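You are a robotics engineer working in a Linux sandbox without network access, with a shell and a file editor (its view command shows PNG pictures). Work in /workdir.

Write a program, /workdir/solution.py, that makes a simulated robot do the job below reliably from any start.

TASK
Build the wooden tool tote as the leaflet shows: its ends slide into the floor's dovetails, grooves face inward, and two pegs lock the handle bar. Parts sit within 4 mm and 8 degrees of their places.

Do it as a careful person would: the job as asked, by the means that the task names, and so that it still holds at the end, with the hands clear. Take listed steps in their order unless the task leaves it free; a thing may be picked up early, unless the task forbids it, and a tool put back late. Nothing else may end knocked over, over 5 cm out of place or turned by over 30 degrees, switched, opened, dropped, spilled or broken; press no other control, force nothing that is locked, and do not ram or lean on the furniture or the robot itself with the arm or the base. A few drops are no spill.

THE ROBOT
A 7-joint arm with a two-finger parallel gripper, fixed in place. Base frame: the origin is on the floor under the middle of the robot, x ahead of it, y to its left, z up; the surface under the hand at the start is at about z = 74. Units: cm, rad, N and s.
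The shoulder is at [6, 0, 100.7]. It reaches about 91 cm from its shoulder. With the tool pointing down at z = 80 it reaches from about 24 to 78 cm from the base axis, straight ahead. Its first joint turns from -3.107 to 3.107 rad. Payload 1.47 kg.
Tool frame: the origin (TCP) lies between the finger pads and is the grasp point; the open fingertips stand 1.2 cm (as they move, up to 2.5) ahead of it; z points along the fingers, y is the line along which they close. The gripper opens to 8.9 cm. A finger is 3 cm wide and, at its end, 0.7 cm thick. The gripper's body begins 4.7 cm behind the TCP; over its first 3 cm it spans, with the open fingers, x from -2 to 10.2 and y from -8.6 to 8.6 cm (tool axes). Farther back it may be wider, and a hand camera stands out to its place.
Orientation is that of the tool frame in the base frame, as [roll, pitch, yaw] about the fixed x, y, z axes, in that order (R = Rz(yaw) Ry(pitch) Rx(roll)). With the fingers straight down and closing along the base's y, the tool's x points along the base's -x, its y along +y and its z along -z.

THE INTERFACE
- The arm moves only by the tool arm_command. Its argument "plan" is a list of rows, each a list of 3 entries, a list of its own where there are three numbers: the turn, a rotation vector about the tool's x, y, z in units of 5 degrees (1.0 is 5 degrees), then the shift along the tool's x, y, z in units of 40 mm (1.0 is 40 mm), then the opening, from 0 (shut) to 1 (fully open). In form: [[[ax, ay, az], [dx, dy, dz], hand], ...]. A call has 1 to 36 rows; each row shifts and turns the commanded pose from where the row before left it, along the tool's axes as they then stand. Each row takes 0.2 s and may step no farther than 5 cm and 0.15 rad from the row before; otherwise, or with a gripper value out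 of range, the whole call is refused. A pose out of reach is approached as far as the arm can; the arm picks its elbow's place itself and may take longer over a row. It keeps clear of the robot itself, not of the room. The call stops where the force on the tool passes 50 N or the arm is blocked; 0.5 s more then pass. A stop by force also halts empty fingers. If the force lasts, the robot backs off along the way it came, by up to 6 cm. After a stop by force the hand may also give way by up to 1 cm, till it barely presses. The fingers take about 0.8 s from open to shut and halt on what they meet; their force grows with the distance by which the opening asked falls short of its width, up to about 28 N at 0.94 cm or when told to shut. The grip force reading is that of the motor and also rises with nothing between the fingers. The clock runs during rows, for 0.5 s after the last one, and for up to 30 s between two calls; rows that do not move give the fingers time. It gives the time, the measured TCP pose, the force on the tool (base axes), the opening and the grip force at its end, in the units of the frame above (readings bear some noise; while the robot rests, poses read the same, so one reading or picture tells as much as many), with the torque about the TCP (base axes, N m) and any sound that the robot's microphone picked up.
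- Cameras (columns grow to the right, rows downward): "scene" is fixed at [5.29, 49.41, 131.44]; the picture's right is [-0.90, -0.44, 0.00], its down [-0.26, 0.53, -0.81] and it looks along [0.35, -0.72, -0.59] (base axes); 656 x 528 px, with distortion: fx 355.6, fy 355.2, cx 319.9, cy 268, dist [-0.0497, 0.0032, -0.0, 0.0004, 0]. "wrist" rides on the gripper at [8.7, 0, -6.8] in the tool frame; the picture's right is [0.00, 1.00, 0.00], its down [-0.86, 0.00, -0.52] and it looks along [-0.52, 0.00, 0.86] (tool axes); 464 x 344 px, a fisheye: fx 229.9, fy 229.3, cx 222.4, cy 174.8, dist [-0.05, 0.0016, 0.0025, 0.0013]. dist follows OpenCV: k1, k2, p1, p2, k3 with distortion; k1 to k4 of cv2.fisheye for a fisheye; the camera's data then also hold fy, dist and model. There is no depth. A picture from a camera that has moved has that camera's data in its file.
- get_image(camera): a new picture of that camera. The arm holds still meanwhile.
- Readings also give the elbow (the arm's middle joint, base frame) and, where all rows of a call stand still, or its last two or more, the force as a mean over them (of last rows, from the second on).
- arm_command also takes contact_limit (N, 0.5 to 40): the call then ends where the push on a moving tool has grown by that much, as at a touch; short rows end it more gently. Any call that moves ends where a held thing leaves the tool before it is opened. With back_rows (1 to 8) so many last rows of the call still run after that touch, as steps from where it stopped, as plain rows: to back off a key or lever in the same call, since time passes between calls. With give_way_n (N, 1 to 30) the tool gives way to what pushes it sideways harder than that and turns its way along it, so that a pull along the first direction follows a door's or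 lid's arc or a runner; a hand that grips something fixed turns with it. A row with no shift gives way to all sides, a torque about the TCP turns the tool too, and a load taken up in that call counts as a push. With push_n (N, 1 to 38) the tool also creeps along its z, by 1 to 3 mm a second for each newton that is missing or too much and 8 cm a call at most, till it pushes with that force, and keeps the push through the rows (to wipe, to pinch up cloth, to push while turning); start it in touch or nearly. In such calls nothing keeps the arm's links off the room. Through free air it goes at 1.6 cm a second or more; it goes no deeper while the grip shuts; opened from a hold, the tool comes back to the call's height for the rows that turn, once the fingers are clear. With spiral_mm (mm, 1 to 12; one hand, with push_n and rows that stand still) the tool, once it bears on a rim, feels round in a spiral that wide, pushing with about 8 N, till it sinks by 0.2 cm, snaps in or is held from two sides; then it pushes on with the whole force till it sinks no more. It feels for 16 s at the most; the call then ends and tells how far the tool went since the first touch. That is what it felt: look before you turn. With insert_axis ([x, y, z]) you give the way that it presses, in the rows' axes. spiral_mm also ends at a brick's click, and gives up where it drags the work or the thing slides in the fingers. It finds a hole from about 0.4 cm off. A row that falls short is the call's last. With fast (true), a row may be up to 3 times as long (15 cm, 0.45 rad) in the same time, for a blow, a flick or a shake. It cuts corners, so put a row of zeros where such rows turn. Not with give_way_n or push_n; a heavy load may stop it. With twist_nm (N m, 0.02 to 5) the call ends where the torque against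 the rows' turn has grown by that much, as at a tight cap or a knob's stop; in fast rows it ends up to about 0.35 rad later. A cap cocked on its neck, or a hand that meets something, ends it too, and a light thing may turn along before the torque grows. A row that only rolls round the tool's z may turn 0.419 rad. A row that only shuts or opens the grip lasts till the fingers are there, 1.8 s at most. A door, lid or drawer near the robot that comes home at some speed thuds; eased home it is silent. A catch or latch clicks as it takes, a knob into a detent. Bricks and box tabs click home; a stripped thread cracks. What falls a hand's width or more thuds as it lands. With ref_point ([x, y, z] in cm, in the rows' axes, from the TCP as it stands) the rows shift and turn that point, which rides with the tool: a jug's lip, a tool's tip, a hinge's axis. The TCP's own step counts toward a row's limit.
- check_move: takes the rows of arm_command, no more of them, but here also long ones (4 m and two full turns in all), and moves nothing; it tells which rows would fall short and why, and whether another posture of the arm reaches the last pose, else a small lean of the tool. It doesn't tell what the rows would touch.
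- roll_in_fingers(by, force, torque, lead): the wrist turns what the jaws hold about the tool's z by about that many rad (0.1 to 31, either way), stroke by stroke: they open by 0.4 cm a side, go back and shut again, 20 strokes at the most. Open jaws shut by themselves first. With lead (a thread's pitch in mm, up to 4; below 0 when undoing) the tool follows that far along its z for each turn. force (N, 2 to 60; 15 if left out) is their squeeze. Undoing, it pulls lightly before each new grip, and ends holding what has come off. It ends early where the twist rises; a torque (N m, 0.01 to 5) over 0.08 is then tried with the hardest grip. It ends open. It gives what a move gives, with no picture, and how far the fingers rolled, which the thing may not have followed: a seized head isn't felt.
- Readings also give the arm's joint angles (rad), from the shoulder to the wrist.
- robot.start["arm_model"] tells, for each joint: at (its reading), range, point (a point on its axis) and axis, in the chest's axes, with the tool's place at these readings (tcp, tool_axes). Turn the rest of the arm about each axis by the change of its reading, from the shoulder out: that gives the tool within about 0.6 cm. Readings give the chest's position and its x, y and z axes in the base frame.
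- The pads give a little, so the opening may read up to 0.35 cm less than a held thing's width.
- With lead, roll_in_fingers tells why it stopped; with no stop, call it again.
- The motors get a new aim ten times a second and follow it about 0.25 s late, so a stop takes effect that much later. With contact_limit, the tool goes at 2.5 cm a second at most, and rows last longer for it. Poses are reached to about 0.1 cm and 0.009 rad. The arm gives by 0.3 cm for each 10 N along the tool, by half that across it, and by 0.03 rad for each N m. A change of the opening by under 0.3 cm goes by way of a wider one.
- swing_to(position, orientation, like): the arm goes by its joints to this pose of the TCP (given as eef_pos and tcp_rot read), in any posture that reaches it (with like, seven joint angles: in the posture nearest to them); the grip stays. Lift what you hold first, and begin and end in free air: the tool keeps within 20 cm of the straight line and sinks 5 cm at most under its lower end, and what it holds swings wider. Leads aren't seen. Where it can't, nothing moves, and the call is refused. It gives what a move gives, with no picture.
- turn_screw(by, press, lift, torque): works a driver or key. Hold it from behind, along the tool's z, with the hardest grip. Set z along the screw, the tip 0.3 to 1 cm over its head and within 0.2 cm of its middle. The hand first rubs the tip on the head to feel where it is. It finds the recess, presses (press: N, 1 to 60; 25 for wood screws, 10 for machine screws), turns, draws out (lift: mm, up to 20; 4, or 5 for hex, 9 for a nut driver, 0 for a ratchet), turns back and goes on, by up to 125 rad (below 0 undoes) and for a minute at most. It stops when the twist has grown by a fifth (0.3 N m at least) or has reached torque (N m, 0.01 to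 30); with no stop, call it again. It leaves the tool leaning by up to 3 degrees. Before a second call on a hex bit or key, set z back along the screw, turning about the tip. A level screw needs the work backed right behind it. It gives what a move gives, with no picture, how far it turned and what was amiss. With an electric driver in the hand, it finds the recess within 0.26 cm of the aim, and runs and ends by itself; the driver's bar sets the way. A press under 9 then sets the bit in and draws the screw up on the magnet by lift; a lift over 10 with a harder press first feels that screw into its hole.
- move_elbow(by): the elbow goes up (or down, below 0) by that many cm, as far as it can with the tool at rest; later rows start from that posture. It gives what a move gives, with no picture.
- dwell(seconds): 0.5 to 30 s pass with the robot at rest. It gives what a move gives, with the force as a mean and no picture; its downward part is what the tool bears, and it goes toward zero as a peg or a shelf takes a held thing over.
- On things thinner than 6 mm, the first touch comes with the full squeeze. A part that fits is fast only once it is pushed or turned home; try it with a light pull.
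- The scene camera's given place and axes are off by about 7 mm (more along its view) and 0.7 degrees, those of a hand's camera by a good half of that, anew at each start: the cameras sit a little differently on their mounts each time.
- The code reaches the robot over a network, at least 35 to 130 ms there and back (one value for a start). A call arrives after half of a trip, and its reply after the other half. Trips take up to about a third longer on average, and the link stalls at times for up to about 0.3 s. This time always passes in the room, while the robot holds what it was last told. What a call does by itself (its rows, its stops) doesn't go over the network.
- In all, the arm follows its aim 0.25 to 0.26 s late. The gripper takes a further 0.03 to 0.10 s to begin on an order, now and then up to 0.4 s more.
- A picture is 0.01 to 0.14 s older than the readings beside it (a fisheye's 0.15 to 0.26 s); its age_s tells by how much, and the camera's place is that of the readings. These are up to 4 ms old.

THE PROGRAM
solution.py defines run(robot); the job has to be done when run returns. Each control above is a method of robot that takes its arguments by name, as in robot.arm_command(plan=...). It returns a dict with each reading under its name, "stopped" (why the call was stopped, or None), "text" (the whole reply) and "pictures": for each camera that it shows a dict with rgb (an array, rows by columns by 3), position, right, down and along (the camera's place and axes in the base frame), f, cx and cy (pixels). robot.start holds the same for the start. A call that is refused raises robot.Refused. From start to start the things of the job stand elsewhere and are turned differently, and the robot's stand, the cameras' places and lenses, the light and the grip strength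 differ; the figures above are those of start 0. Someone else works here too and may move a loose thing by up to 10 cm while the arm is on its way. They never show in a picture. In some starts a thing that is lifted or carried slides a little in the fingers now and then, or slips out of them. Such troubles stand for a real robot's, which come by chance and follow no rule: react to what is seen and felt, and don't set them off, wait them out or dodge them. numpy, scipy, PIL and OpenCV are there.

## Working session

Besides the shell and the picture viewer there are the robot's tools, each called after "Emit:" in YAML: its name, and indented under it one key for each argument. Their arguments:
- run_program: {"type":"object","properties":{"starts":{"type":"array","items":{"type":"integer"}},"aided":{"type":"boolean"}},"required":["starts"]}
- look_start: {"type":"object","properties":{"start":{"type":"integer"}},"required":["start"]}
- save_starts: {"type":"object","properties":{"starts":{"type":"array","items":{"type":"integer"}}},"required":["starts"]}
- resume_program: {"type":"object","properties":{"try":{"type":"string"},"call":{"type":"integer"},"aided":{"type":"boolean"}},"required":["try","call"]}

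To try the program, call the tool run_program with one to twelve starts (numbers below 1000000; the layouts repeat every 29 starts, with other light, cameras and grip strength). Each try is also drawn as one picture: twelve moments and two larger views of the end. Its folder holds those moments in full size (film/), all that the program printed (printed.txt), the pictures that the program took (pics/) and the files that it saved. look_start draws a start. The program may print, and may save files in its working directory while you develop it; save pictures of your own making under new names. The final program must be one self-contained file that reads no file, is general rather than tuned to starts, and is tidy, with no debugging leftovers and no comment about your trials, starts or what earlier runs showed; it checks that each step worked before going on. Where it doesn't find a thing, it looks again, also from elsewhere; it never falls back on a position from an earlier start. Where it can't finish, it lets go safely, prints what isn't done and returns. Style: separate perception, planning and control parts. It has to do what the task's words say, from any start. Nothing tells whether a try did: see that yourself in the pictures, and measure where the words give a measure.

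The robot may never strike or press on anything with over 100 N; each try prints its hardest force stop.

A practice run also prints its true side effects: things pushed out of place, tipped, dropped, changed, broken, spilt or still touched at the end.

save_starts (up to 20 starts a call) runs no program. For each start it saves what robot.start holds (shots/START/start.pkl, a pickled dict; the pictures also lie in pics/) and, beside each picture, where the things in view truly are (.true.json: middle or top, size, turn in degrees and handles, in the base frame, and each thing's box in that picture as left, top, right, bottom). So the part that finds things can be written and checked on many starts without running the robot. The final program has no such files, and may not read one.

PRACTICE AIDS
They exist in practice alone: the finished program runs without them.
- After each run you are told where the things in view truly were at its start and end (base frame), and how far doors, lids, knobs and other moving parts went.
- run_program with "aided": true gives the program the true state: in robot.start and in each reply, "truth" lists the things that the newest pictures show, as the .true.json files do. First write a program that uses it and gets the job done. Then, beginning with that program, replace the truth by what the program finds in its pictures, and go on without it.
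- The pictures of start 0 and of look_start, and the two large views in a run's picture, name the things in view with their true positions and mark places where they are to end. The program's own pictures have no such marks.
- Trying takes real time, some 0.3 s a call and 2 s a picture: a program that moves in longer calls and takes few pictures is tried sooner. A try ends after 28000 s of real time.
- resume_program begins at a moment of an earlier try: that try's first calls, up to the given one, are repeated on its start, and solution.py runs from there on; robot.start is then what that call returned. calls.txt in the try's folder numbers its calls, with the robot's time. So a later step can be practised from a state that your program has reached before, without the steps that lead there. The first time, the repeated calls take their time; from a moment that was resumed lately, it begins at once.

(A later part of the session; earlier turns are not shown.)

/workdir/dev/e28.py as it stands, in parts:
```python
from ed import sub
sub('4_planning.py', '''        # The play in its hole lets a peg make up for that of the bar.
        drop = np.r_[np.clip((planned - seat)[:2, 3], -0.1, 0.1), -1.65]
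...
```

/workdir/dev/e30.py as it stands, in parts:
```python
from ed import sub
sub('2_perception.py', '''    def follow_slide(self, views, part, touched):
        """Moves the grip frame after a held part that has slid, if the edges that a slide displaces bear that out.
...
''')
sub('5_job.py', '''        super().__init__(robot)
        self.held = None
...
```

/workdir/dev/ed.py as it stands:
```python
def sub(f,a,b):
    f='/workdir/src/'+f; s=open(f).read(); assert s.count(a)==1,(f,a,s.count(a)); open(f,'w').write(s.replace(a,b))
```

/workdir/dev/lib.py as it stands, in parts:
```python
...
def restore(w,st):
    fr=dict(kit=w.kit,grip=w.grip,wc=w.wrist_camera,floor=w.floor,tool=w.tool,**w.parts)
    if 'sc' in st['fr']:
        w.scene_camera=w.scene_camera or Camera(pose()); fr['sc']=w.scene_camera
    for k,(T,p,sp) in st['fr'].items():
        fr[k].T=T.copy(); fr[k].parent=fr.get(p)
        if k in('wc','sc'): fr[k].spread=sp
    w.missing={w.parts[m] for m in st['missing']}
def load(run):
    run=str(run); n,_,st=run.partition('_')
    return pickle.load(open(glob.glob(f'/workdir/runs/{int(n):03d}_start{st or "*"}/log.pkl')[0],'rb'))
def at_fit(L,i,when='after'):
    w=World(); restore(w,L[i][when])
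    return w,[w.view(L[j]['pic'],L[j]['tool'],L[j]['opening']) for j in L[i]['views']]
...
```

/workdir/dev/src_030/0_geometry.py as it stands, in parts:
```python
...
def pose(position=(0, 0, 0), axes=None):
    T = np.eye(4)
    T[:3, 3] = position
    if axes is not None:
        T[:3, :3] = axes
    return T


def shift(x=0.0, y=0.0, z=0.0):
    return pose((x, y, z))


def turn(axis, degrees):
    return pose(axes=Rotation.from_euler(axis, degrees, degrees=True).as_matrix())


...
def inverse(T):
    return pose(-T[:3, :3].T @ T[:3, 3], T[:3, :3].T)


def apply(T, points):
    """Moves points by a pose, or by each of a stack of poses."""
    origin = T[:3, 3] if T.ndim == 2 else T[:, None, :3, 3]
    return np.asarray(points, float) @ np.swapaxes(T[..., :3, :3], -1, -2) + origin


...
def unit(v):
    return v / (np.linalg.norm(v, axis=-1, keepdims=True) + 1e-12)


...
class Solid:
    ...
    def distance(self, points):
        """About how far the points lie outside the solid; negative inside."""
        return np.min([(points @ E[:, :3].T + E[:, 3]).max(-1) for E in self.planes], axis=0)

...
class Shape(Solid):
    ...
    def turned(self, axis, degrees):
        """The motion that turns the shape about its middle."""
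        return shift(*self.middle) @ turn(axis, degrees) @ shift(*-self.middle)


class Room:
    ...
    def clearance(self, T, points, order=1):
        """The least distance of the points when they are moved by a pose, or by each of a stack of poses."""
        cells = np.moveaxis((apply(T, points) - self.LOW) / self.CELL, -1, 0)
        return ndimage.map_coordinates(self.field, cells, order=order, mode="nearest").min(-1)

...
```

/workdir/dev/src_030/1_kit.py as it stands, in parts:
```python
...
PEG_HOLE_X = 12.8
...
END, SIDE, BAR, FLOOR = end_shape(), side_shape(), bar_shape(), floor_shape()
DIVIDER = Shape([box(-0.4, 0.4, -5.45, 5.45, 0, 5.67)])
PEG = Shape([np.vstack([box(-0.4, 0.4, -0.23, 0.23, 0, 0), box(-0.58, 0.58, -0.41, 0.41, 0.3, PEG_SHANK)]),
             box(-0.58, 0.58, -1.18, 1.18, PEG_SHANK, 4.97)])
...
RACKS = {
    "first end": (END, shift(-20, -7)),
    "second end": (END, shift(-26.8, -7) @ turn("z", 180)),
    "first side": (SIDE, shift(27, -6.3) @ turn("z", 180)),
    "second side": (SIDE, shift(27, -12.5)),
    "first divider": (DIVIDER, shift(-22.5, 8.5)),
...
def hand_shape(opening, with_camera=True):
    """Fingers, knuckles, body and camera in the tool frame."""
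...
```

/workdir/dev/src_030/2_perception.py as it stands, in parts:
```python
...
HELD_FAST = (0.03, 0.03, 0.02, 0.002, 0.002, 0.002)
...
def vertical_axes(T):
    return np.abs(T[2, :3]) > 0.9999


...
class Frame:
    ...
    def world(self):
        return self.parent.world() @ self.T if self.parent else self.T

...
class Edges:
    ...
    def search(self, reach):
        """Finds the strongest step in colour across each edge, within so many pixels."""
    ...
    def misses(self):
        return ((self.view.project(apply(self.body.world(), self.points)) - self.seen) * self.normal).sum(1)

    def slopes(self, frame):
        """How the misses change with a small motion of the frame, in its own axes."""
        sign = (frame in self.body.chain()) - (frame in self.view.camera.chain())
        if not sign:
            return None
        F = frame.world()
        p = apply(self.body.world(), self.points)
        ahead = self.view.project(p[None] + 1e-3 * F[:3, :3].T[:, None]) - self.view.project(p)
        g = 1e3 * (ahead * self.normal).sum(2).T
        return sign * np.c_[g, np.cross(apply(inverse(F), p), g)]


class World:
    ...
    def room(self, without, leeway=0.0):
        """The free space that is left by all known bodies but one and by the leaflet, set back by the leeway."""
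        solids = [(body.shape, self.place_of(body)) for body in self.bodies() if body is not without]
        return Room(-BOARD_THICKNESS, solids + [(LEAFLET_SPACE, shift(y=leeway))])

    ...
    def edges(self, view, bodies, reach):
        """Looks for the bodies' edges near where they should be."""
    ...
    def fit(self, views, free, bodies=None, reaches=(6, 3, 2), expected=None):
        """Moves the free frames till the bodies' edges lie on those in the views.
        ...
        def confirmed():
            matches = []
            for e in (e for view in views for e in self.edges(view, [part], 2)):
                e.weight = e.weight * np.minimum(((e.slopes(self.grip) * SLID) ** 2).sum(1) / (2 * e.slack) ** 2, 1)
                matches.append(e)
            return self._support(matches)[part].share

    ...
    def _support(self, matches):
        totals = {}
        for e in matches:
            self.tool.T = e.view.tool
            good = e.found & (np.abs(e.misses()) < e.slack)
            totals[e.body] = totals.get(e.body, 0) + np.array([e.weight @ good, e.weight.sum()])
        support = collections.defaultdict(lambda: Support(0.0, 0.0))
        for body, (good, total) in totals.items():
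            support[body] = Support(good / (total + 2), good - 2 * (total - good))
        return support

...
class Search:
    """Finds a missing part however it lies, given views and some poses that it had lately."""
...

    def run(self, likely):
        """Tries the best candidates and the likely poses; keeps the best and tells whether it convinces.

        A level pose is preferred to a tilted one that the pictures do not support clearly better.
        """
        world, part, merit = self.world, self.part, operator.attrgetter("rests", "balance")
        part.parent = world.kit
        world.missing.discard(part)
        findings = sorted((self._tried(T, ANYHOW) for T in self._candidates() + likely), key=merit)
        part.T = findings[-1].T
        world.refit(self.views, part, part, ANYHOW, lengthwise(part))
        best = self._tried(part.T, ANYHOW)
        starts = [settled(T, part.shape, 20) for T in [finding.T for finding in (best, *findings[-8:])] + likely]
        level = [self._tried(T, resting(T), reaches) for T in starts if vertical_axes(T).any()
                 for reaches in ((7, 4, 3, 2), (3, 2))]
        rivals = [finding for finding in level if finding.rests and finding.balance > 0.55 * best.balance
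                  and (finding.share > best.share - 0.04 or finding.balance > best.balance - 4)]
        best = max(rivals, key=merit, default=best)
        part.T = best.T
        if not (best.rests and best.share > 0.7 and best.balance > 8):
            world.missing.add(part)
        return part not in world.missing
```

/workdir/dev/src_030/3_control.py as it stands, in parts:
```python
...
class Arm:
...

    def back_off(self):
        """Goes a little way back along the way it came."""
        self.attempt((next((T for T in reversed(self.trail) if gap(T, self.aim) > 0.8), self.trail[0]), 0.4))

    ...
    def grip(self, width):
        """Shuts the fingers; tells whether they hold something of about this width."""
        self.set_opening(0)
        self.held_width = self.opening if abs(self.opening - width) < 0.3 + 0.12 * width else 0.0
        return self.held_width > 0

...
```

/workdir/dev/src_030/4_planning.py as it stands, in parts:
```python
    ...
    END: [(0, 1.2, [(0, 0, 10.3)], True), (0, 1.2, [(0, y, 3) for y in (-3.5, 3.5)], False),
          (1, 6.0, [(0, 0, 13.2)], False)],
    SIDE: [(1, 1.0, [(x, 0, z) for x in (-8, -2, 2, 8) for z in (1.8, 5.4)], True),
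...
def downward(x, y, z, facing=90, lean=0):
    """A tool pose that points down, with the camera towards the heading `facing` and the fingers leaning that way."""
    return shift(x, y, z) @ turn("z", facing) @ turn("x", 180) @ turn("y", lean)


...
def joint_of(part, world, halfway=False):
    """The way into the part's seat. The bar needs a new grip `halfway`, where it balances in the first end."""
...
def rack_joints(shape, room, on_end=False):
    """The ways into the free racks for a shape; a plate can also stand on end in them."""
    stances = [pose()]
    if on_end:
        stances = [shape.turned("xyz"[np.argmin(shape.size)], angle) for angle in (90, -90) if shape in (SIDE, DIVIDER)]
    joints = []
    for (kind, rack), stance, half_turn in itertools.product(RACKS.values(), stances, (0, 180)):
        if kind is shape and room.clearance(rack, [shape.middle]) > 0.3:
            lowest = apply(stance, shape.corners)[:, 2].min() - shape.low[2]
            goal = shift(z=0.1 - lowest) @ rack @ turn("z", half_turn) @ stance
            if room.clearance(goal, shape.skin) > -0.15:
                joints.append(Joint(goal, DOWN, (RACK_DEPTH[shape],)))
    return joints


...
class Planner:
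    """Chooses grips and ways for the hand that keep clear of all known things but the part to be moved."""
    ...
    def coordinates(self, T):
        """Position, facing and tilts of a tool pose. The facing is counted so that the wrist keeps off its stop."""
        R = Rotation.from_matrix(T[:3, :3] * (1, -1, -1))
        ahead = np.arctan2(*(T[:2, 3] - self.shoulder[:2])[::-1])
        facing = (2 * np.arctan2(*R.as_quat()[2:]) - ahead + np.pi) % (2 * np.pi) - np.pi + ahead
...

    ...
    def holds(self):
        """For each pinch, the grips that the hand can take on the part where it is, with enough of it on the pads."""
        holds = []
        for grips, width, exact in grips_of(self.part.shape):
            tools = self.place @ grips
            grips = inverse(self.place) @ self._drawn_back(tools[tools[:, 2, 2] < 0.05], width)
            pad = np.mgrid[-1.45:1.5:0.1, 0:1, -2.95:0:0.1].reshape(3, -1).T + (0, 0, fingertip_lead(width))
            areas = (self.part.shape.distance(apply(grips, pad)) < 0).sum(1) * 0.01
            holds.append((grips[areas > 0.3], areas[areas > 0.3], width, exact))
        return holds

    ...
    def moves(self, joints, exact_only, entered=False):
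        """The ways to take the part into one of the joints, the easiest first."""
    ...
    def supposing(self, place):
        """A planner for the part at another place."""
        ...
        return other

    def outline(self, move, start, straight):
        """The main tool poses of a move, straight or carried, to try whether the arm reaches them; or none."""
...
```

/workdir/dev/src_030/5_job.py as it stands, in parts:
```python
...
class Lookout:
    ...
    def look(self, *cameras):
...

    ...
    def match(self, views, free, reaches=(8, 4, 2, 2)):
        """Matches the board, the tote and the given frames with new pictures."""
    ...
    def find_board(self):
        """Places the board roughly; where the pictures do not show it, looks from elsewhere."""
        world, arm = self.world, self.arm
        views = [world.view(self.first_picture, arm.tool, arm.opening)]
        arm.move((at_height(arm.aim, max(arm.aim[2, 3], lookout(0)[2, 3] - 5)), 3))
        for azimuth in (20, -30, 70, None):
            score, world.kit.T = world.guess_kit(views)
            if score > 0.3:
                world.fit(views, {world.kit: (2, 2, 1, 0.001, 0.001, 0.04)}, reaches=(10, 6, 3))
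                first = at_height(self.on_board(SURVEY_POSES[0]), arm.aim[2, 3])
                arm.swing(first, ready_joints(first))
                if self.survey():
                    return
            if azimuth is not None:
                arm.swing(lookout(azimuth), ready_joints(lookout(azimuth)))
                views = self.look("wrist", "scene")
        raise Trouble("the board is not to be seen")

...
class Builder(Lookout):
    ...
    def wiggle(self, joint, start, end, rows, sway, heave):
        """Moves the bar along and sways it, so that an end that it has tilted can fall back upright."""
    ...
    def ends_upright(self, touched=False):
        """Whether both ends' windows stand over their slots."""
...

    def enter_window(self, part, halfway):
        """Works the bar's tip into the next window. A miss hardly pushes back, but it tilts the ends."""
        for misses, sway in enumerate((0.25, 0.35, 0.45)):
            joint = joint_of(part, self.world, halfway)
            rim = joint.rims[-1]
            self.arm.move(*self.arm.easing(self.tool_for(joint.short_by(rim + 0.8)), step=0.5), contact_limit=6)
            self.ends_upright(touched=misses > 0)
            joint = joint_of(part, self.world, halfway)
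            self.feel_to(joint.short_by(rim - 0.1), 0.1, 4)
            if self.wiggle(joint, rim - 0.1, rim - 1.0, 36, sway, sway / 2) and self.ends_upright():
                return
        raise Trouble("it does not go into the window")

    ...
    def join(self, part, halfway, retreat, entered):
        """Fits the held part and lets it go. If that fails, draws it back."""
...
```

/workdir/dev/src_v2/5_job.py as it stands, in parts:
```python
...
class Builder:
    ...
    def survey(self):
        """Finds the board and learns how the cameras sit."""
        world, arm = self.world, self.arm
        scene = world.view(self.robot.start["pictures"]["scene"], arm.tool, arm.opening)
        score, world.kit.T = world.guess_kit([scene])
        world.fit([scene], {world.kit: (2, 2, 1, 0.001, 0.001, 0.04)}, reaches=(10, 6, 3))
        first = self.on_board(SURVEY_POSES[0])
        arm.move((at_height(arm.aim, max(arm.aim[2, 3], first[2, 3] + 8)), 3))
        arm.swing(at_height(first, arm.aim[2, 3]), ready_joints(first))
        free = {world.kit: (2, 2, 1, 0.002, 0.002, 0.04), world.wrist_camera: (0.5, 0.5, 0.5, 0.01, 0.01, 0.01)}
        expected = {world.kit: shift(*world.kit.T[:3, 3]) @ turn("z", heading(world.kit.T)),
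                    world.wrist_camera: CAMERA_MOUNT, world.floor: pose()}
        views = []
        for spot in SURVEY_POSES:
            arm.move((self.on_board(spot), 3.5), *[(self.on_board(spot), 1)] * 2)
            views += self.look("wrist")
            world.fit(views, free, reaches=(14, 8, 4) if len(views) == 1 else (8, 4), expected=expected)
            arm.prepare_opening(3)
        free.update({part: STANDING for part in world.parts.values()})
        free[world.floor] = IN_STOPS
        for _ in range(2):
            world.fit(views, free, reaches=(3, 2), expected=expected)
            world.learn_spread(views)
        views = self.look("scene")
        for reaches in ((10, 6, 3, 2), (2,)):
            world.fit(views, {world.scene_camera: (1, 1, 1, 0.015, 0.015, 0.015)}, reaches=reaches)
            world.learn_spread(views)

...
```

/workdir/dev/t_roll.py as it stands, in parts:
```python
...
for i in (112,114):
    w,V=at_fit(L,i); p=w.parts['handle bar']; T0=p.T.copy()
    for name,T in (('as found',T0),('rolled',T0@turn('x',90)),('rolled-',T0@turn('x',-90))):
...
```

```bash
cd /workdir/dev; cat > t_barstat.py <<'E'
import glob,re
for f in sorted(glob.glob('/workdir/runs/0[23][0-9]_start*/out.txt')):
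    if int(f.split('/')[3][:3])<27: continue
    lines=open(f).read().split('\n'); out=[]
    for i,l in enumerate(lines):
        if 'wiggle<enter_window' in l and 'n1 ' not in l:
            F=re.search(r'F \[\s*(\S+)',l).group(1)
            j=i-1; ref=''
            while 'check_hold' not in lines[j]:
                if 'refit handle' in lines[j]: ref=re.sub(r'\s+',' ',re.search(r'\[.*\]',lines[j]).group(0))+ref
                if 'TAKEN' in lines[j]: ref+=' TAKEN'
                j-=1
            x=float(re.search(r'at \[\s*(\S+)',l).group(1))
            k=i+1; lean=''
            while not re.match(r'\s*\d+ ',lines[k]):
                if re.search('refit (first|second) end',lines[k]): lean+=' lean'+lines[k].split('|')[1].split()[1]
                k+=1
            nxt=lines[k].split()[2]; ok='MISS' if ('enter_window' in nxt or 'join<' in nxt or 'TOUCH' in lines[k]) else ''
            v=[float(a) for a in re.findall(r'-?\d+\.?\d*',ref)] or [0]*6
            if ok or abs(float(F))>1.8 or abs(v[2])>0.1 or abs(v[4])>9: print(f.split('/')[3],'x%.0f'%x,'F',F,ref,lean,ok)
E
python3 t_barstat.py; cat ../runs/02[7-9]*/out.txt ../runs/030*/out.txt | grep -c "wiggle<enter_window *n3"
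```

```text
027_start113 x29 F 0.4 [ -0.02 0.00 -0.09 | 0 -15 0]  
027_start113 x-4 F -0.3 [ -0.02 0.00 0.10 | -0 17 -0]  
027_start119 x-5 F -0.6 [ -0.03 0.00 0.11 | -0 17 0]  
028_start125 x-5 F -0.1 [ -0.03 -0.00 0.09 | -0 22 1]  
028_start127 x-5 F -0. [ -0.02 -0.00 0.09 | -0 11 0]  
028_start133 x-5 F -0.4 [ -0.07 0.00 0.20 | -0 32 0]  
029_start140 x29 F 0.3 [ 0.05 0.01 0.15 | 0 11 -0]  
029_start158 x30 F 5.2 [ 0.08 0.00 0.15 | 0 19 0]  lean-35 MISS
029_start158 x30 F -0.1 [ 0.09 -0.00 0.30 | 0 39 1] TAKEN  
029_start158 x-5 F 0.1   lean82 MISS
029_start158 x-5 F -0.5 [ -0.07 0.01 0.40 | 0 17 0] TAKEN  
030_start168 x-4 F -0.4 [ -0.01 -0.00 0.03 | -0 -10 0]  
030_start169 x30 F 3.9 [ -0.10 0.00 0.16 | -0 18 -0]  lean-26 MISS
030_start193 x30 F 4.2   lean-25 MISS
030_start193 x30 F 1. [ -0.02 -0.07 0.10 | -0 -69 -3] TAKEN  MISS
030_start194 x30 F 0.1 [ 0.11 -0.00 0.19 | 0 17 0]  
030_start194 x-5 F -0.8 [ -0.05 -0.00 0.15 | -0 25 0]  
97
```

```bash
cd /workdir/dev; cat > t_roll2.py <<'E'
from lib import *
import re
def rims(w,V,p):
    g=b=0
    for v in V:
        for e in w.edges(v,[p],2):
            x,y,z=np.abs(e.points).T; k=e.weight*((abs(x-PEG_HOLE_X)<0.85)&(y<0.6)&(z>0.99))
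            ok=e.found&(abs(e.misses())<e.slack); g+=k@ok; b+=k@~ok
    return g,b
for f in sorted(glob.glob('/workdir/runs/0[23][0-9]_start*/out.txt')):
    run=f.split('/')[3]
    ids=[int(m) for m in re.findall(r'search#(\d+) handle bar True',open(f).read())]
    if not ids or int(run[:3])<25: continue
    L=pickle.load(open(f.replace('out.txt','log.pkl'),'rb'))
    for i in ids:
        js=[i]+[j for j in range(i+1,min(i+4,len(L))) if L[j]['kind']=='fit'][:1]
        o=[]
        for j in js:
            w,V=at_fit(L,j); p=w.parts['handle bar']; a=rims(w,V,p); up=abs(p.T[2,2]); p.T=p.T@turn('x',90); b=rims(w,V,p)
            o.append('up%.1f as found %4.1f/%4.1f rolled %4.1f/%4.1f'%(up,*a,*b))
        print(run,i,' | '.join(o))
E
python3 t_roll2.py
```

```text
026_start103 21 up1.0 as found 35.3/ 5.0 rolled  3.3/17.7 | up1.0 as found  0.0/ 0.0 rolled  0.0/ 0.0
026_start106 21 up1.0 as found 23.7/ 4.7 rolled  2.9/19.6 | up1.0 as found  0.0/ 0.0 rolled  0.0/ 0.0
026_start107 21 up1.0 as found 41.9/ 5.3 rolled  7.1/34.0 | up1.0 as found 24.1/ 3.3 rolled  0.0/ 0.0
027_start136 21 up1.0 as found 43.9/ 4.5 rolled  5.0/39.4 | up1.0 as found 15.3/ 5.6 rolled  0.0/ 0.0
028_start128 21 up1.0 as found 43.8/ 4.6 rolled  5.2/40.7 | up1.0 as found 27.4/ 8.0 rolled  0.0/ 0.0
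028_start132 21 up1.0 as found 29.0/ 8.7 rolled  2.9/17.3 | up1.0 as found  0.0/ 0.0 rolled  0.0/ 0.0
029_start135 21 up1.0 as found 21.9/ 3.9 rolled  1.8/20.6 | up1.0 as found  0.0/ 0.0 rolled  0.0/ 0.0
029_start157 21 up1.0 as found 46.0/ 1.9 rolled  8.7/39.1 | up1.0 as found 17.3/ 3.7 rolled  0.0/ 0.0
029_start159 99 up1.0 as found 41.1/ 1.1 rolled  2.4/ 1.7 | up1.0 as found 26.8/ 3.7 rolled  0.0/ 0.5
029_start161 21 up1.0 as found 33.3/ 7.6 rolled  1.9/20.6 | up1.0 as found  0.0/ 0.0 rolled  0.0/ 0.0
030_start164 21 up1.0 as found 27.6/ 5.6 rolled  1.8/21.3 | up1.0 as found  0.0/ 0.0 rolled  0.0/ 0.0
030_start169 114 up1.0 as found 39.4/ 1.6 rolled  3.3/ 2.4 | up1.0 as found 22.8/ 3.7 rolled  0.3/ 0.2
030_start186 21 up1.0 as found 43.1/ 4.1 rolled  4.4/44.1 | up1.0 as found 20.6/ 0.6 rolled  0.0/ 0.0
030_start190 21 up1.0 as found 32.2/ 6.9 rolled  2.7/18.7 | up1.0 as found  0.0/ 0.0 rolled  0.0/ 0.0
030_start193 21 up1.0 as found 27.1/ 4.8 rolled  2.3/20.7 | up1.0 as found  0.0/ 0.0 rolled  0.0/ 0.0
030_start193 112 up0.0 as found 23.1/ 0.0 rolled 35.1/10.7 | up0.0 as found  0.0/ 0.0 rolled 16.6/ 6.2
030_start193 131 up0.1 as found 12.4/ 0.1 rolled  5.9/35.2 | up0.1 as found  0.0/ 0.0 rolled  0.0/22.4
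030_start194 21 up1.0 as found 41.3/ 7.3 rolled  6.5/38.2 | up1.0 as found 17.0/ 3.8 rolled  0.0/ 0.0
```

```bash
cd /workdir/dev; cat > e1.py <<'E'
from ed import sub
# --- flat end: pinch at an ear, then stand it on edge in a rack
sub('4_planning.py', '''          (1, 6.0, [(0, 0, 13.2)], False)],''',
 '''          (2, 5.7, [(0, y, 3.75) for y in (-7.0, -6.7, -6.1, 6.1, 6.7, 7.0)], False)],''')
sub('4_planning.py', '''    stances = [pose()]
    if on_end:
        stances = [shape.turned("xyz"[np.argmin(shape.size)], angle) for angle in (90, -90) if shape in (SIDE, DIVIDER)]
    joints = []
    for (kind, rack), stance, half_turn in itertools.product(RACKS.values(), stances, (0, 180)):
        if kind is shape and room.clearance(rack, [shape.middle]) > 0.3:
            lowest = apply(stance, shape.corners)[:, 2].min() - shape.low[2]
            goal = shift(z=0.1 - lowest) @ rack @ turn("z", half_turn) @ stance
''', '''    stances = [pose()]
    if on_end:
        stances = [turn("xyz"[np.argmin(shape.size)], angle) for angle in (90, -90) if shape not in (BAR, PEG)]
    joints = []
    for (kind, rack), stance, half_turn in itertools.product(RACKS.values(), stances, (0, 180)):
        if kind is shape and room.clearance(rack, [shape.middle]) > 0.3:
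            corners = apply(stance, shape.corners)
            foot = corners[corners[:, 2] < corners[:, 2].min() + 0.01]
            stance = shift(*-(foot.min(0) + foot.max(0)) / 2) @ stance
            goal = shift(z=0.1 + shape.low[2]) @ rack @ turn("z", half_turn) @ stance
''')
sub('4_planning.py', '''            areas = (self.part.shape.distance(apply(grips, pad)) < 0).sum(1) * 0.01
''', '''            areas = (self.part.shape.distance(apply(grips, pad)) < 0).sum(1) * 0.01
            areas *= self.part.shape.distance(apply(grips, hand_shape(width + 0.4).skin)).min(1) > 0.1
''')
E
python3 e1.py; cat > t_flat.py <<'E'
from lib import *
import sys
L=load('30_190')
for i in (28,35,42,49,63,77):
    w,V=at_fit(L,i); p=w.parts['first end']; t=time.time()
    P=Planner(w,p)
    def d(T): c = P.coordinates(T); return '(%.1f %.1f %.1f f%.0f t%.0f,%.0f)' % (*c[:3], *np.degrees(c[3:]))
    print(i,[ (len(h[0]), np.round(h[1].max(initial=0),2)) for h in P.holds])
    for m in itertools.islice(P.moves(rack_joints(END,P.room,True),False),3):
        print('   ',m.width,d(P.place@m.naming@m.grip),d(m.joint.goal@m.grip),np.round(m.grip[:3,3],2),len(P.outline(m,downward(0,0,23),False)))
    if i==42:
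        Q=P.supposing(m.joint.goal)
        for m2 in itertools.islice(Q.moves([joint_of(p,w)],True),3): print('      then',m2.width,d(Q.place@m2.naming@m2.grip),d(m2.joint.goal@m2.grip))
        for m2 in itertools.islice(Q.moves(rack_joints(END,P.room),False),3): print('      rack',m2.width,d(Q.place@m2.naming@m2.grip),d(m2.joint.goal@m2.grip))
for sh in (SIDE,DIVIDER,BAR,PEG,END):
    p=[q for q in w.parts.values() if q.shape is sh][0]
    for oe in (False,True): print([np.round(apply(j.goal,sh.middle),2).tolist() for j in rack_joints(sh,w.room(p),oe)])
E
python3 t_flat.py
```

```text
28 [(0, np.float64(0.0)), (0, np.float64(0.0)), (63, np.float64(1.48))]
    5.7 (-0.1 -2.0 4.7 f95 t-1,35) (-18.3 -7.0 14.0 f180 t-0,-45) [-1.73  6.97  3.75] 18
    5.7 (-0.1 -1.8 4.6 f95 t-1,50) (-18.4 -7.0 14.1 f180 t-0,-30) [-1.59  7.13  3.75] 18
    5.7 (-0.2 -1.6 4.6 f95 t-1,20) (-18.5 -7.0 14.3 f180 t-0,-60) [-1.51  7.3   3.75] 17
35 [(0, np.float64(0.0)), (0, np.float64(0.0)), (62, np.float64(1.5))]
    5.7 (-1.7 -5.0 4.6 f103 t-2,35) (-17.9 -7.0 14.0 f180 t-0,-45) [-2.1   7.03  3.75] 18
    5.7 (-1.6 -5.2 4.4 f104 t-2,20) (-18.0 -7.0 13.8 f180 t-0,-60) [-2.01  6.79  3.75] 17
    5.7 (1.8 -18.5 1.6 f105 t-2,-55) (-21.7 -7.0 14.2 f180 t-0,45) [-1.67 -7.21  3.75] 20
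42 [(0, np.float64(0.0)), (0, np.float64(0.0)), (20, np.float64(1.39))]
    5.7 (2.7 -19.0 1.4 f121 t-0,-60) (-20.8 -7.0 14.5 f180 t0,30) [-0.8  -7.53  3.75] 20
    5.7 (2.7 -18.9 1.6 f121 t-0,-30) (-21.0 -7.0 14.5 f180 t-0,60) [-1.02 -7.48  3.75] 18
    5.7 (2.8 -19.1 1.6 f121 t-0,-45) (-21.0 -7.0 14.7 f180 t0,45) [-1.   -7.68  3.75] 20
      then 1.2 (-20.0 0.5 8.7 f90 t0,45) (11.5 -1.6 12.2 f90 t-0,-45)
      then 1.2 (-20.0 0.2 8.1 f90 t0,30) (11.5 -1.1 11.9 f90 t-0,-60)
      then 1.2 (-20.0 -0.1 8.3 f90 t0,15) (11.5 -1.2 11.6 f90 t-0,-75)
      rack 1.2 (-20.0 0.5 8.7 f90 t0,45) (-20.0 -8.7 11.3 f90 t-0,-45)
      rack 1.2 (-20.0 0.2 8.1 f90 t0,30) (-20.0 -8.1 11.1 f90 t0,-60)
      rack 1.2 (-20.0 -0.1 8.3 f90 t0,15) (-20.0 -8.3 10.7 f90 t-0,-75)
49 [(0, np.float64(0.0)), (0, np.float64(0.0)), (20, np.float64(1.39))]
    5.7 (2.4 -18.9 1.4 f120 t-0,-60) (-20.8 -7.0 14.5 f180 t0,30) [-0.8  -7.53  3.75] 20
    5.7 (2.4 -18.9 1.6 f120 t-0,-30) (-21.0 -7.0 14.5 f180 t0,60) [-1.02 -7.48  3.75] 18
    5.7 (2.5 -19.1 1.6 f120 t-0,-45) (-21.0 -7.0 14.7 f180 t0,45) [-1.   -7.68  3.75] 20
63 [(0, np.float64(0.0)), (0, np.float64(0.0)), (21, np.float64(1.53))]
    5.7 (3.4 -19.2 1.4 f116 t-0,-60) (-20.8 -7.0 14.5 f180 t-0,30) [-0.8  -7.53  3.75] 20
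    5.7 (3.3 -19.2 1.6 f116 t-0,-30) (-21.0 -7.0 14.5 f180 t0,60) [-1.02 -7.48  3.75] 18
    5.7 (3.4 -19.3 1.6 f116 t-0,-45) (-21.0 -7.0 14.7 f180 t0,45) [-1.   -7.68  3.75] 20
77 [(0, np.float64(0.0)), (0, np.float64(0.0)), (21, np.float64(1.53))]
    5.7 (4.4 -19.2 1.4 f115 t0,-60) (-20.8 -7.0 14.5 f180 t-0,30) [-0.8  -7.53  3.75] 20
    5.7 (4.4 -19.2 1.6 f115 t0,-30) (-21.0 -7.0 14.5 f180 t-0,60) [-1.02 -7.48  3.75] 18
    5.7 (4.5 -19.3 1.6 f115 t0,-45) (-21.0 -7.0 14.7 f180 t0,45) [-1.   -7.68  3.75] 20
[[27.0, -6.3, 3.7], [27.0, -6.3, 3.7]]
[[28.38, -6.3, 11.55], [25.62, -6.3, 11.55], [25.62, -6.3, 11.55], [28.38, -6.3, 11.55]]
[[-22.5, 8.5, 2.94], [-22.5, 8.5, 2.94]]
[[-22.5, 8.5, 5.55], [-22.5, 8.5, 5.55], [-22.5, 8.5, 5.55], [-22.5, 8.5, 5.55]]
[[0.0, 11.8, 2.3], [0.0, 11.8, 2.3]]
[]
[[25.0, 6.0, 2.98], [25.0, 6.0, 2.98]]
[]
[[-20.0, -7.0, 7.35], [-20.0, -7.0, 7.35]]
[[-20.0, -10.5, 7.0], [-20.0, -3.5, 7.0], [-20.0, -3.5, 7.0], [-20.0, -10.5, 7.0]]
```

```bash
cd /workdir/dev; cat > e2.py <<'E'
from ed import sub
sub('2_perception.py', '''    def slopes(self, frame):''', '''    def confirmed(self):
        return self.found & (np.abs(self.misses()) < self.slack)

    def slopes(self, frame):''')
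sub('2_perception.py', '''            good = e.found & (np.abs(e.misses()) < e.slack)
            totals[e.body] = totals.get(e.body, 0) + np.array([e.weight @ good, e.weight.sum()])
''', '''            totals[e.body] = totals.get(e.body, 0) + np.array([e.weight @ e.confirmed(), e.weight.sum()])
''')
sub('2_perception.py', '''    def run(self, likely):
''', '''    def _borne(self, T):
        """Whether the part would have something under it on all sides of its middle."""
        shape = self.part.shape
        touching = shape.skin[self.room.clearance(shift(z=-0.1) @ T, shape.skin[:, None]) < 0.15]
        spokes = apply(T, touching) - apply(T, shape.middle)
        return all((spokes @ turn("z", angle)[:3, 0] > -0.7).any() for angle in range(0, 360, 30))

    def _holes_seen(self, T):
        """How much more of the rims of the bar's peg holes the views confirm than deny, where they face them."""
        self.part.T, total = T, 0.0
        for view in self.views:
            for e in self.world.edges(view, [self.part], 2):
                x, y, z = e.points.T
                rays = unit(apply(inverse(self.part.world()), view.camera.world()[:3, 3]) - e.points)
                rims = (np.abs(np.abs(x) - PEG_HOLE_X) < 0.85) & (np.abs(y) < 0.6) & (np.abs(z) > 0.99)
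                total += (e.weight * rims * (z * rays[:, 2] > 0.5)) @ (2 * e.confirmed() - 1)
        return total

    def run(self, likely):
''')
sub('2_perception.py', '''        rivals = [finding for finding in level if finding.rests and finding.balance > 0.55 * best.balance
                  and (finding.share > best.share - 0.04 or finding.balance > best.balance - 4)]
        best = max(rivals, key=merit, default=best)
        part.T = best.T
''', '''        rivals = [finding for finding in level if finding.rests and finding.balance > 0.55 * best.balance
                  and (finding.share > best.share - 0.04 or finding.balance > best.balance - 4)
                  and self._borne(finding.T)]
        best = max(rivals, key=merit, default=best)
        part.T = max(best.T, best.T @ turn("x", 90), key=self._holes_seen) if part.shape is BAR else best.T
''')
sub('3_control.py', '''    def back_off(self):''', '''    def resistance(self, way):
        """The force with which the tool is pushed back against a direction in the base frame."""
        return -np.dot(self.reply["ft_force"], way)

    def back_off(self):''')
sub('5_job.py', '''        """Works the bar's tip into the next window. A miss hardly pushes back, but it tilts the ends."""
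        for misses, sway in enumerate((0.25, 0.35, 0.45)):''', '''        """Works the bar's tip into the next window. A miss tilts the ends, and pushes back only once they stop."""
        for misses, (sway, heave) in enumerate(((0.25, 0.125), (0.35, 0.35), (0.45, 0.5))):''')
sub('5_job.py', '''            if self.wiggle(joint, rim - 0.1, rim - 1.0, 36, sway, sway / 2) and self.ends_upright():
''', '''            if (self.wiggle(joint, rim - 0.1, rim - 1.0, 36, sway, heave)
                    and self.arm.resistance(self.world.kit.T[:3, :3] @ joint.way) < 2.6 and self.ends_upright()):
''')
E
python3 e2.py; cat > t_resrch.py <<'E'
from lib import *
import re,sys
for f in sorted(glob.glob('/workdir/runs/0[23][0-9]_start*/out.txt')):
    run=f.split('/')[3]
    ids=[int(m) for m in re.findall(r'search#(\d+) \w+ \w+ True',open(f).read())]
    if not ids or int(run[:3])<26: continue
    L=pickle.load(open(f.replace('out.txt','log.pkl'),'rb'))
    for i in ids:
        w,V=at_fit(L,i); p=w.parts[L[i]['part']]
        S=Search.__new__(Search); S.world,S.part,S.views,S.room=w,p,V,w.room(p); T=p.T
        o=''
        if vertical_axes(T).any() and not S._borne(T): o+=' NOT BORNE'
        if p.shape is BAR: o+=' holes %.0f %.0f'%(S._holes_seen(T),S._holes_seen(T@turn('x',90)))
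        if o: print(run,i,p.name,np.round(apply(T,p.shape.middle),2),np.round(T[2,:3],2),o)
E
python3 t_resrch.py
```

```text
026_start103 21 handle bar [10.61 14.78  1.  ] [-0. -0. -1.]  holes 31 -15
026_start106 21 handle bar [17.45 14.7   1.  ] [ 0. -0.  1.]  holes 18 -18
026_start107 21 handle bar [ -0.89 -12.64   1.  ] [-0.  0.  1.]  holes 32 -13
026_start107 156 second peg [-15.85  -2.86   0.98] [ 1.  0. -0.]  NOT BORNE
027_start136 21 handle bar [ -0.9  -12.63   1.  ] [-0.  0.  1.]  holes 34 -23
028_start128 21 handle bar [ -0.93 -13.34   1.  ] [-0. -0. -1.]  holes 33 -28
028_start132 21 handle bar [10.63 14.79  1.  ] [ 0. -0. -1.]  holes 22 -14
029_start135 21 handle bar [17.44 14.71  1.  ] [ 0. -0.  1.]  holes 18 -19
029_start157 21 handle bar [ -0.89 -13.34   1.  ] [-0.  0.  1.]  holes 36 -19
029_start159 99 handle bar [29.02 11.63  1.  ] [-0.  0. -1.]  holes 32 0
029_start159 142 second peg [-5.22  9.39  2.74] [-0. -0.  1.]  NOT BORNE
029_start161 21 handle bar [10.63 14.8   1.  ] [-0. -0. -1.]  holes 23 -19
030_start164 21 handle bar [17.41 14.71  1.  ] [-0. -0. -1.]  holes 19 -19
030_start169 114 handle bar [-0.02 11.79  2.2 ] [0. 0. 1.]  holes 31 0
030_start186 21 handle bar [ -0.91 -13.33   1.  ] [-0. -0. -1.]  holes 34 -25
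030_start190 21 handle bar [10.63 14.78  1.  ] [-0.  0.  1.]  holes 27 -15
030_start193 21 handle bar [17.39 14.7   1.  ] [-0. -0.  1.]  holes 20 -17
030_start193 112 handle bar [29.04 -0.22  1.4 ] [-0.  1. -0.]  NOT BORNE holes 0 22
030_start193 131 handle bar [ 9.7  0.4 12.6] [ 0.23  0.97 -0.09]  holes 0 -21
030_start194 21 handle bar [ -0.9  -12.64   1.  ] [-0.  0.  1.]  holes 27 -20
```

```bash
cd /workdir/dev; cat > t_resrch2.py <<'E'
from lib import *
import sys
ims=[]
for run,i in [a.split(':') for a in sys.argv[1:]]:
    L=load(run); i=int(i); w,V=at_fit(L,i); p=w.parts[L[i]['part']]; old=p.T
    restore(w,L[i]['before']); ok=Search(w,p,V,L[i]['trail']).run(L[i]['likely'])
    s=w.fit(V,{w.grip:HELD_FAST},[p],(2,))[p]
    print(run,i,ok,'old',np.round(apply(old,p.shape.middle),2),np.round(old[2,:3],2),'new',np.round(apply(p.T,p.shape.middle),2),np.round(p.T[2,:3],2),'%.2f %.0f'%s)
E
python3 t_resrch2.py 26_107:156 29_159:142 30_193:112; ./mk.sh; sed -n 20,70p ../runs/030_start190/calls.txt | cut -c1-100; cat mk.sh
```

```text
26_107 156 True old [-15.85  -2.86   0.98] [ 1.  0. -0.] new [-15.94  -2.95   0.58] [ 1. -0. -0.] 0.74 12
29_159 142 True old [-5.22  9.39  2.74] [-0. -0.  1.] new [-5.22  9.39  2.74] [-0. -0.  1.] 0.90 28
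30_193 112 True old [29.04 -0.22  1.4 ] [-0.  1. -0.] new [29.15 -0.21  1.56] [-0.06  0.02  1.  ] 0.98 276
20 64.2 s get_image
21 68.8 s arm_command
22 70.0 s arm_command
23 73.3 s arm_command
24 85.8 s arm_command
25 85.9 s check_move
26 89.7 s arm_command
27 89.7 s get_image
28 89.8 s check_move
29 92.5 s arm_command
30 92.6 s get_image
31 92.6 s check_move
32 95.8 s arm_command
33 95.9 s get_image
34 108.2 s check_move
35 111.3 s arm_command
36 111.4 s get_image
37 114.0 s arm_command
38 115.2 s arm_command
39 116.5 s arm_command
40 117.5 s arm_command
41 117.6 s check_move
42 123.5 s arm_command
43 123.6 s get_image
44 123.6 s check_move
45 126.4 s arm_command
46 126.5 s get_image
47 126.5 s check_move
48 129.6 s arm_command
49 129.7 s get_image
50 141.4 s check_move
51 148.1 s arm_command
52 148.2 s get_image
53 151.1 s arm_command
54 153.1 s arm_command
55 154.6 s arm_command
56 156.0 s arm_command
57 156.0 s check_move
58 159.2 s arm_command
59 159.2 s get_image
60 159.3 s check_move
61 162.0 s arm_command
62 162.1 s get_image
63 162.1 s check_move
64 165.2 s arm_command
65 165.2 s get_image
66 182.0 s check_move
67 188.2 s arm_command
68 188.2 s get_image
69 190.3 s arm_command
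70 192.5 s arm_command
#!/bin/bash
cd /workdir
if [ "$1" = final ]; then cat src/[0-9]*.py > solution.py; else cat src/[0-9]*.py dev/debug.py $@ > solution.py; fi
python3 -m pyflakes solution.py 2>/dev/null; python3 -c "import ast;ast.parse(open('solution.py').read())"
```

Emit:
resume_program:
  try: "030_start190"
  call: 24

```text
start 190: the program crashed; ended at 86 s after 0 calls; force stops 0; side effects: none; picture: runs/031_start190/film.png
truly, at the start (base frame, cm): tote end middle [37.5, 25.0, 82.4], turned -90.0 degrees; tote side middle [32.0, -22.0, 78.8], turned -90.0 degrees; oak peg middle [50.5, -20.0, 78.1], turned -90.0 degrees; tote end middle [37.5, 31.8, 82.4], turned 90.0 degrees; tote side middle [38.2, -22.0, 78.8], turned 90.0 degrees; oak peg middle [50.5, -26.0, 78.1], turned -90.0 degrees; tote divider middle [37.5, 38.5, 78.0], turned -90.0 degrees; tote divider middle [53.0, 27.5, 78.0], turned -90.0 degrees; tote divider middle [53.0, 35.0, 78.0], turned -90.0 degrees; oak handle bar middle [59.3, -5.6, 76.2], turned 90.0 degrees; tote floor middle [44.5, 5.0, 76.1], turned -90.0 degrees; tote board middle [44.5, 5.0, 75.8], turned -90.0 degrees; tote leaflet middle [72.8, 4.0, 87.3], turned -93.0 degrees
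truly, at the end (base frame, cm): tote end middle [36.3, 1.1, 77.0], turned 0.0 degrees; tote side middle [32.0, -22.0, 78.8], turned -90.0 degrees; oak peg middle [50.5, -20.0, 78.1], turned -90.0 degrees; tote end middle [37.5, 31.8, 82.4], turned 90.0 degrees; tote side middle [38.2, -22.0, 78.8], turned 90.0 degrees; oak peg middle [50.5, -26.0, 78.1], turned -90.0 degrees; tote divider middle [37.5, 38.5, 78.0], turned -90.0 degrees; tote divider middle [53.0, 27.5, 78.0], turned -90.0 degrees; tote divider middle [53.0, 35.0, 78.0], turned -90.0 degrees; oak handle bar middle [59.3, -5.6, 76.2], turned 90.0 degrees; tote floor middle [44.5, 5.0, 76.1], turned -90.0 degrees; tote board middle [44.5, 5.0, 75.8], turned -90.0 degrees; tote leaflet middle [72.8, 4.0, 87.3], turned -93.0 degrees
Traceback (most recent call last):
  File "solution.py", line 2156, in run
    print('kit', w.kit.T[:3, 3], heading(w.kit.T), 'mount', _fmt(to_vector(inverse(CAMERA_MOUNT) @ w.wrist_camera.T)), 'spread', w.wrist_camera.spread, w.scene_camera.spread, 'cpu', time.process_time() - t0)
                                                                                                                                                        ^^^^^^^^^^^^^^^^^^^^^
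AttributeError: 'NoneType' object has no attribute 'spread'
```

```bash
cd /workdir; tail -12 runs/031_start190/out.txt; ls dev/*.py | tr '\n' ' '; grep -l "get_image" dev/*.py
```

```text
    faults = Builder(robot).build()
             ~~~~~~~^^^^^^^
  File "solution.py", line 2148, in _i
    def _i(self, robot): _B[0] = self; _init(self, robot)
                                       ~~~~~^^^^^^^^^^^^^
  File "solution.py", line 1672, in __init__
    super().__init__(robot)
    ~~~~~~~~~~~~~~~~^^^^^^^
  File "solution.py", line 1540, in __init__
    self.first_picture = robot.start["pictures"]["scene"]
                         ~~~~~~~~~~~~~~~~~~~~~~~^^^^^^^^^
KeyError: 'scene'
dev/5_job_v3.py dev/base.py dev/cal0.py dev/cal1.py dev/debug.py dev/dims.py dev/e1.py dev/e2.py dev/e22.py dev/e22b.py dev/e23.py dev/e27.py dev/e28.py dev/e30.py dev/ed.py dev/exp1.py dev/exp2.py dev/exp3.py dev/fall.py dev/fall_eval.py dev/fall_plot.py dev/fall_plot2.py dev/geo.py dev/layouts.py dev/lib.py dev/rect.py dev/sheet.py dev/show.py dev/t_alias.py dev/t_barstat.py dev/t_bias.py dev/t_cal.py dev/t_clear.py dev/t_cmp.py dev/t_coarse.py dev/t_drag.py dev/t_e.py dev/t_err.py dev/t_film.py dev/t_final.py dev/t_fit.py dev/t_flat.py dev/t_hand.py dev/t_hand2.py dev/t_hold.py dev/t_holds.py dev/t_holds2.py dev/t_leaf.py dev/t_lean.py dev/t_len.py dev/t_margin.py dev/t_miss.py dev/t_mock.py dev/t_peg.py dev/t_pegfit.py dev/t_plan.py dev/t_reach.py dev/t_rec.py dev/t_rec2.py dev/t_resrch.py dev/t_resrch2.py dev/t_roll.py dev/t_roll2.py dev/t_routes.py dev/t_search.py dev/t_slid.py dev/t_slid2.py dev/t_slid3.py dev/t_slid4.py dev/t_tell.py dev/t_tell2.py dev/t_tell3.py dev/t_tell4.py dev/t_tell5.py dev/t_v.py dev/t_w.py dev/t_why.py dev/t_why2.py dev/t_why3.py dev/t_z.py dev/zoom.py dev/debug.py
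dev/exp3.py
dev/t_mock.py
```

```bash
cd /workdir/dev; python3 - <<'E'
from ed import sub
sub('5_job.py','''        self.first_picture = robot.start["pictures"]["scene"]
''','')
sub('5_job.py','''        views = [world.view(self.first_picture, arm.tool, arm.opening)]
''','''        views = self.look("scene")
''')
E
./mk.sh
```

```text
(no output)
```

Emit:
resume_program:
  try: "030_start190"
  call: 24

```text
start 190: the program ran to its end; ended at 951 s after 288 calls; force stops 0; side effects: tote end is still touched; picture: runs/032_start190/film.png
truly, at the start (base frame, cm): tote end middle [37.5, 25.0, 82.4], turned -90.0 degrees; tote side middle [32.0, -22.0, 78.8], turned -90.0 degrees; oak peg middle [50.5, -20.0, 78.1], turned -90.0 degrees; tote end middle [37.5, 31.8, 82.4], turned 90.0 degrees; tote side middle [38.2, -22.0, 78.8], turned 90.0 degrees; oak peg middle [50.5, -26.0, 78.1], turned -90.0 degrees; tote divider middle [37.5, 38.5, 78.0], turned -90.0 degrees; tote divider middle [53.0, 27.5, 78.0], turned -90.0 degrees; tote divider middle [53.0, 35.0, 78.0], turned -90.0 degrees; oak handle bar middle [59.3, -5.6, 76.2], turned 90.0 degrees; tote floor middle [44.5, 5.0, 76.1], turned -90.0 degrees; tote board middle [44.5, 5.0, 75.8], turned -90.0 degrees; tote leaflet middle [72.8, 4.0, 87.3], turned -93.0 degrees
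truly, at the end (base frame, cm): tote end middle [18.8, -11.0, 74.6], turned 26.0 degrees; tote side middle [32.0, -22.0, 78.8], turned -90.0 degrees; oak peg middle [50.5, -20.0, 78.1], turned -90.0 degrees; tote end middle [37.5, 31.8, 82.4], turned 90.0 degrees; tote side middle [38.2, -22.0, 78.8], turned 90.0 degrees; oak peg middle [50.5, -26.0, 78.1], turned -90.0 degrees; tote divider middle [37.5, 38.5, 78.0], turned -90.0 degrees; tote divider middle [53.0, 27.5, 78.0], turned -90.0 degrees; tote divider middle [53.0, 35.0, 78.0], turned -90.0 degrees; oak handle bar middle [59.3, -5.6, 76.2], turned 90.0 degrees
77  0.925  0.261] head 97 s0.19 b-78  24s
Trouble with the first end: it is not to be found.
** search#84 first end False mid [-20.285  -7.751   7.65 ] up [ 0. -0.  1.] head 0 s0.17 b-15  8s
** search#89 first end False mid [-20.111  -7.445   7.458] up [ 0.017 -0.068  0.998] head -1 s0.17 b-266  17s
** search#94 first end False mid [-35.373 -13.57    7.696] up [-0.354 -0.73  -0.584] head 93 s0.25 b-67  24s
Trouble with the first end: it is not to be found.
** search#99 first end False mid [-20.183  -7.7     7.566] up [ 0.004 -0.015  1.   ] head -0 s0.15 b-14  9s
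** search#104 first end False mid [-19.826  -7.081   7.25 ] up [-0.  0.  1.] head -0 s0.17 b-322  17s
** search#109 first end False mid [-35.992 -13.904   7.727] up [-0.365 -0.736 -0.57 ] head 90 s0.47 b-39  25s
Trouble with the first end: it is not to be found.
** search#114 first end False mid [-20.375  -7.67    7.671] up [ 0.007 -0.029  1.   ] head 1 s0.30 b-12  9s
** search#119 first end False mid [-20.064  -7.969   7.55 ] up [-0.019  0.133  0.991] head -178 s0.18 b-182  17s
** search#124 first end False mid [-35.367 -13.59    7.996] up [ 0.362  0.709 -0.605] head -88 s0.26 b-54  24s
Trouble with the first end: it is not to be found.
** search#129 first end False mid [-20.172  -7.784   7.65 ] up [ 0. -0.  1.] head -1 s0.18 b-13  9s
** search#134 first end False mid [-19.842  -7.046   7.25 ] up [-0.  0.  1.] head 0 s0.17 b-322  18s
** search#139 first end False mid [-36.209 -12.752  10.688] up [-0.361 -0.816 -0.451] head 90 s0.54 b-27  24s
Trouble with the first end: it is not to be found.
** search#144 first end False mid [-20.322  -7.759   7.65 ] up [ 0. -0.  1.] head -0 s0.16 b-14  8s
** search#149 first end False mid [-20.166  -7.487   7.453] up [ 0.024 -0.072  0.997] head -1 s0.18 b-259  16s
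** search#154 first end False mid [-34.879 -13.3     9.272] up [ 0.362  0.841 -0.402] head -90 s0.49 b-37  23s
Trouble with the first end: it is not to be found.
** search#159 first end False mid [-20.273  -7.68    7.682] up [ 0.007 -0.026  1.   ] head -1 s0.15 b-13  9s
** search#164 first end False mid [-19.873  -7.074   7.25 ] up [-0.  0.  1.] head 0 s0.23 b-297  17s
** search#169 first end False mid [-35.569 -14.156   7.181] up [ 0.363  0.686 -0.631] head -90 s0.41 b-40  24s
Trouble with the first end: it is not to be found.
Giving up: the first end is not in its place.
Not done: first end, second end, first side, second side, first divider, second divider, third divider, handle bar, first peg, sec
```

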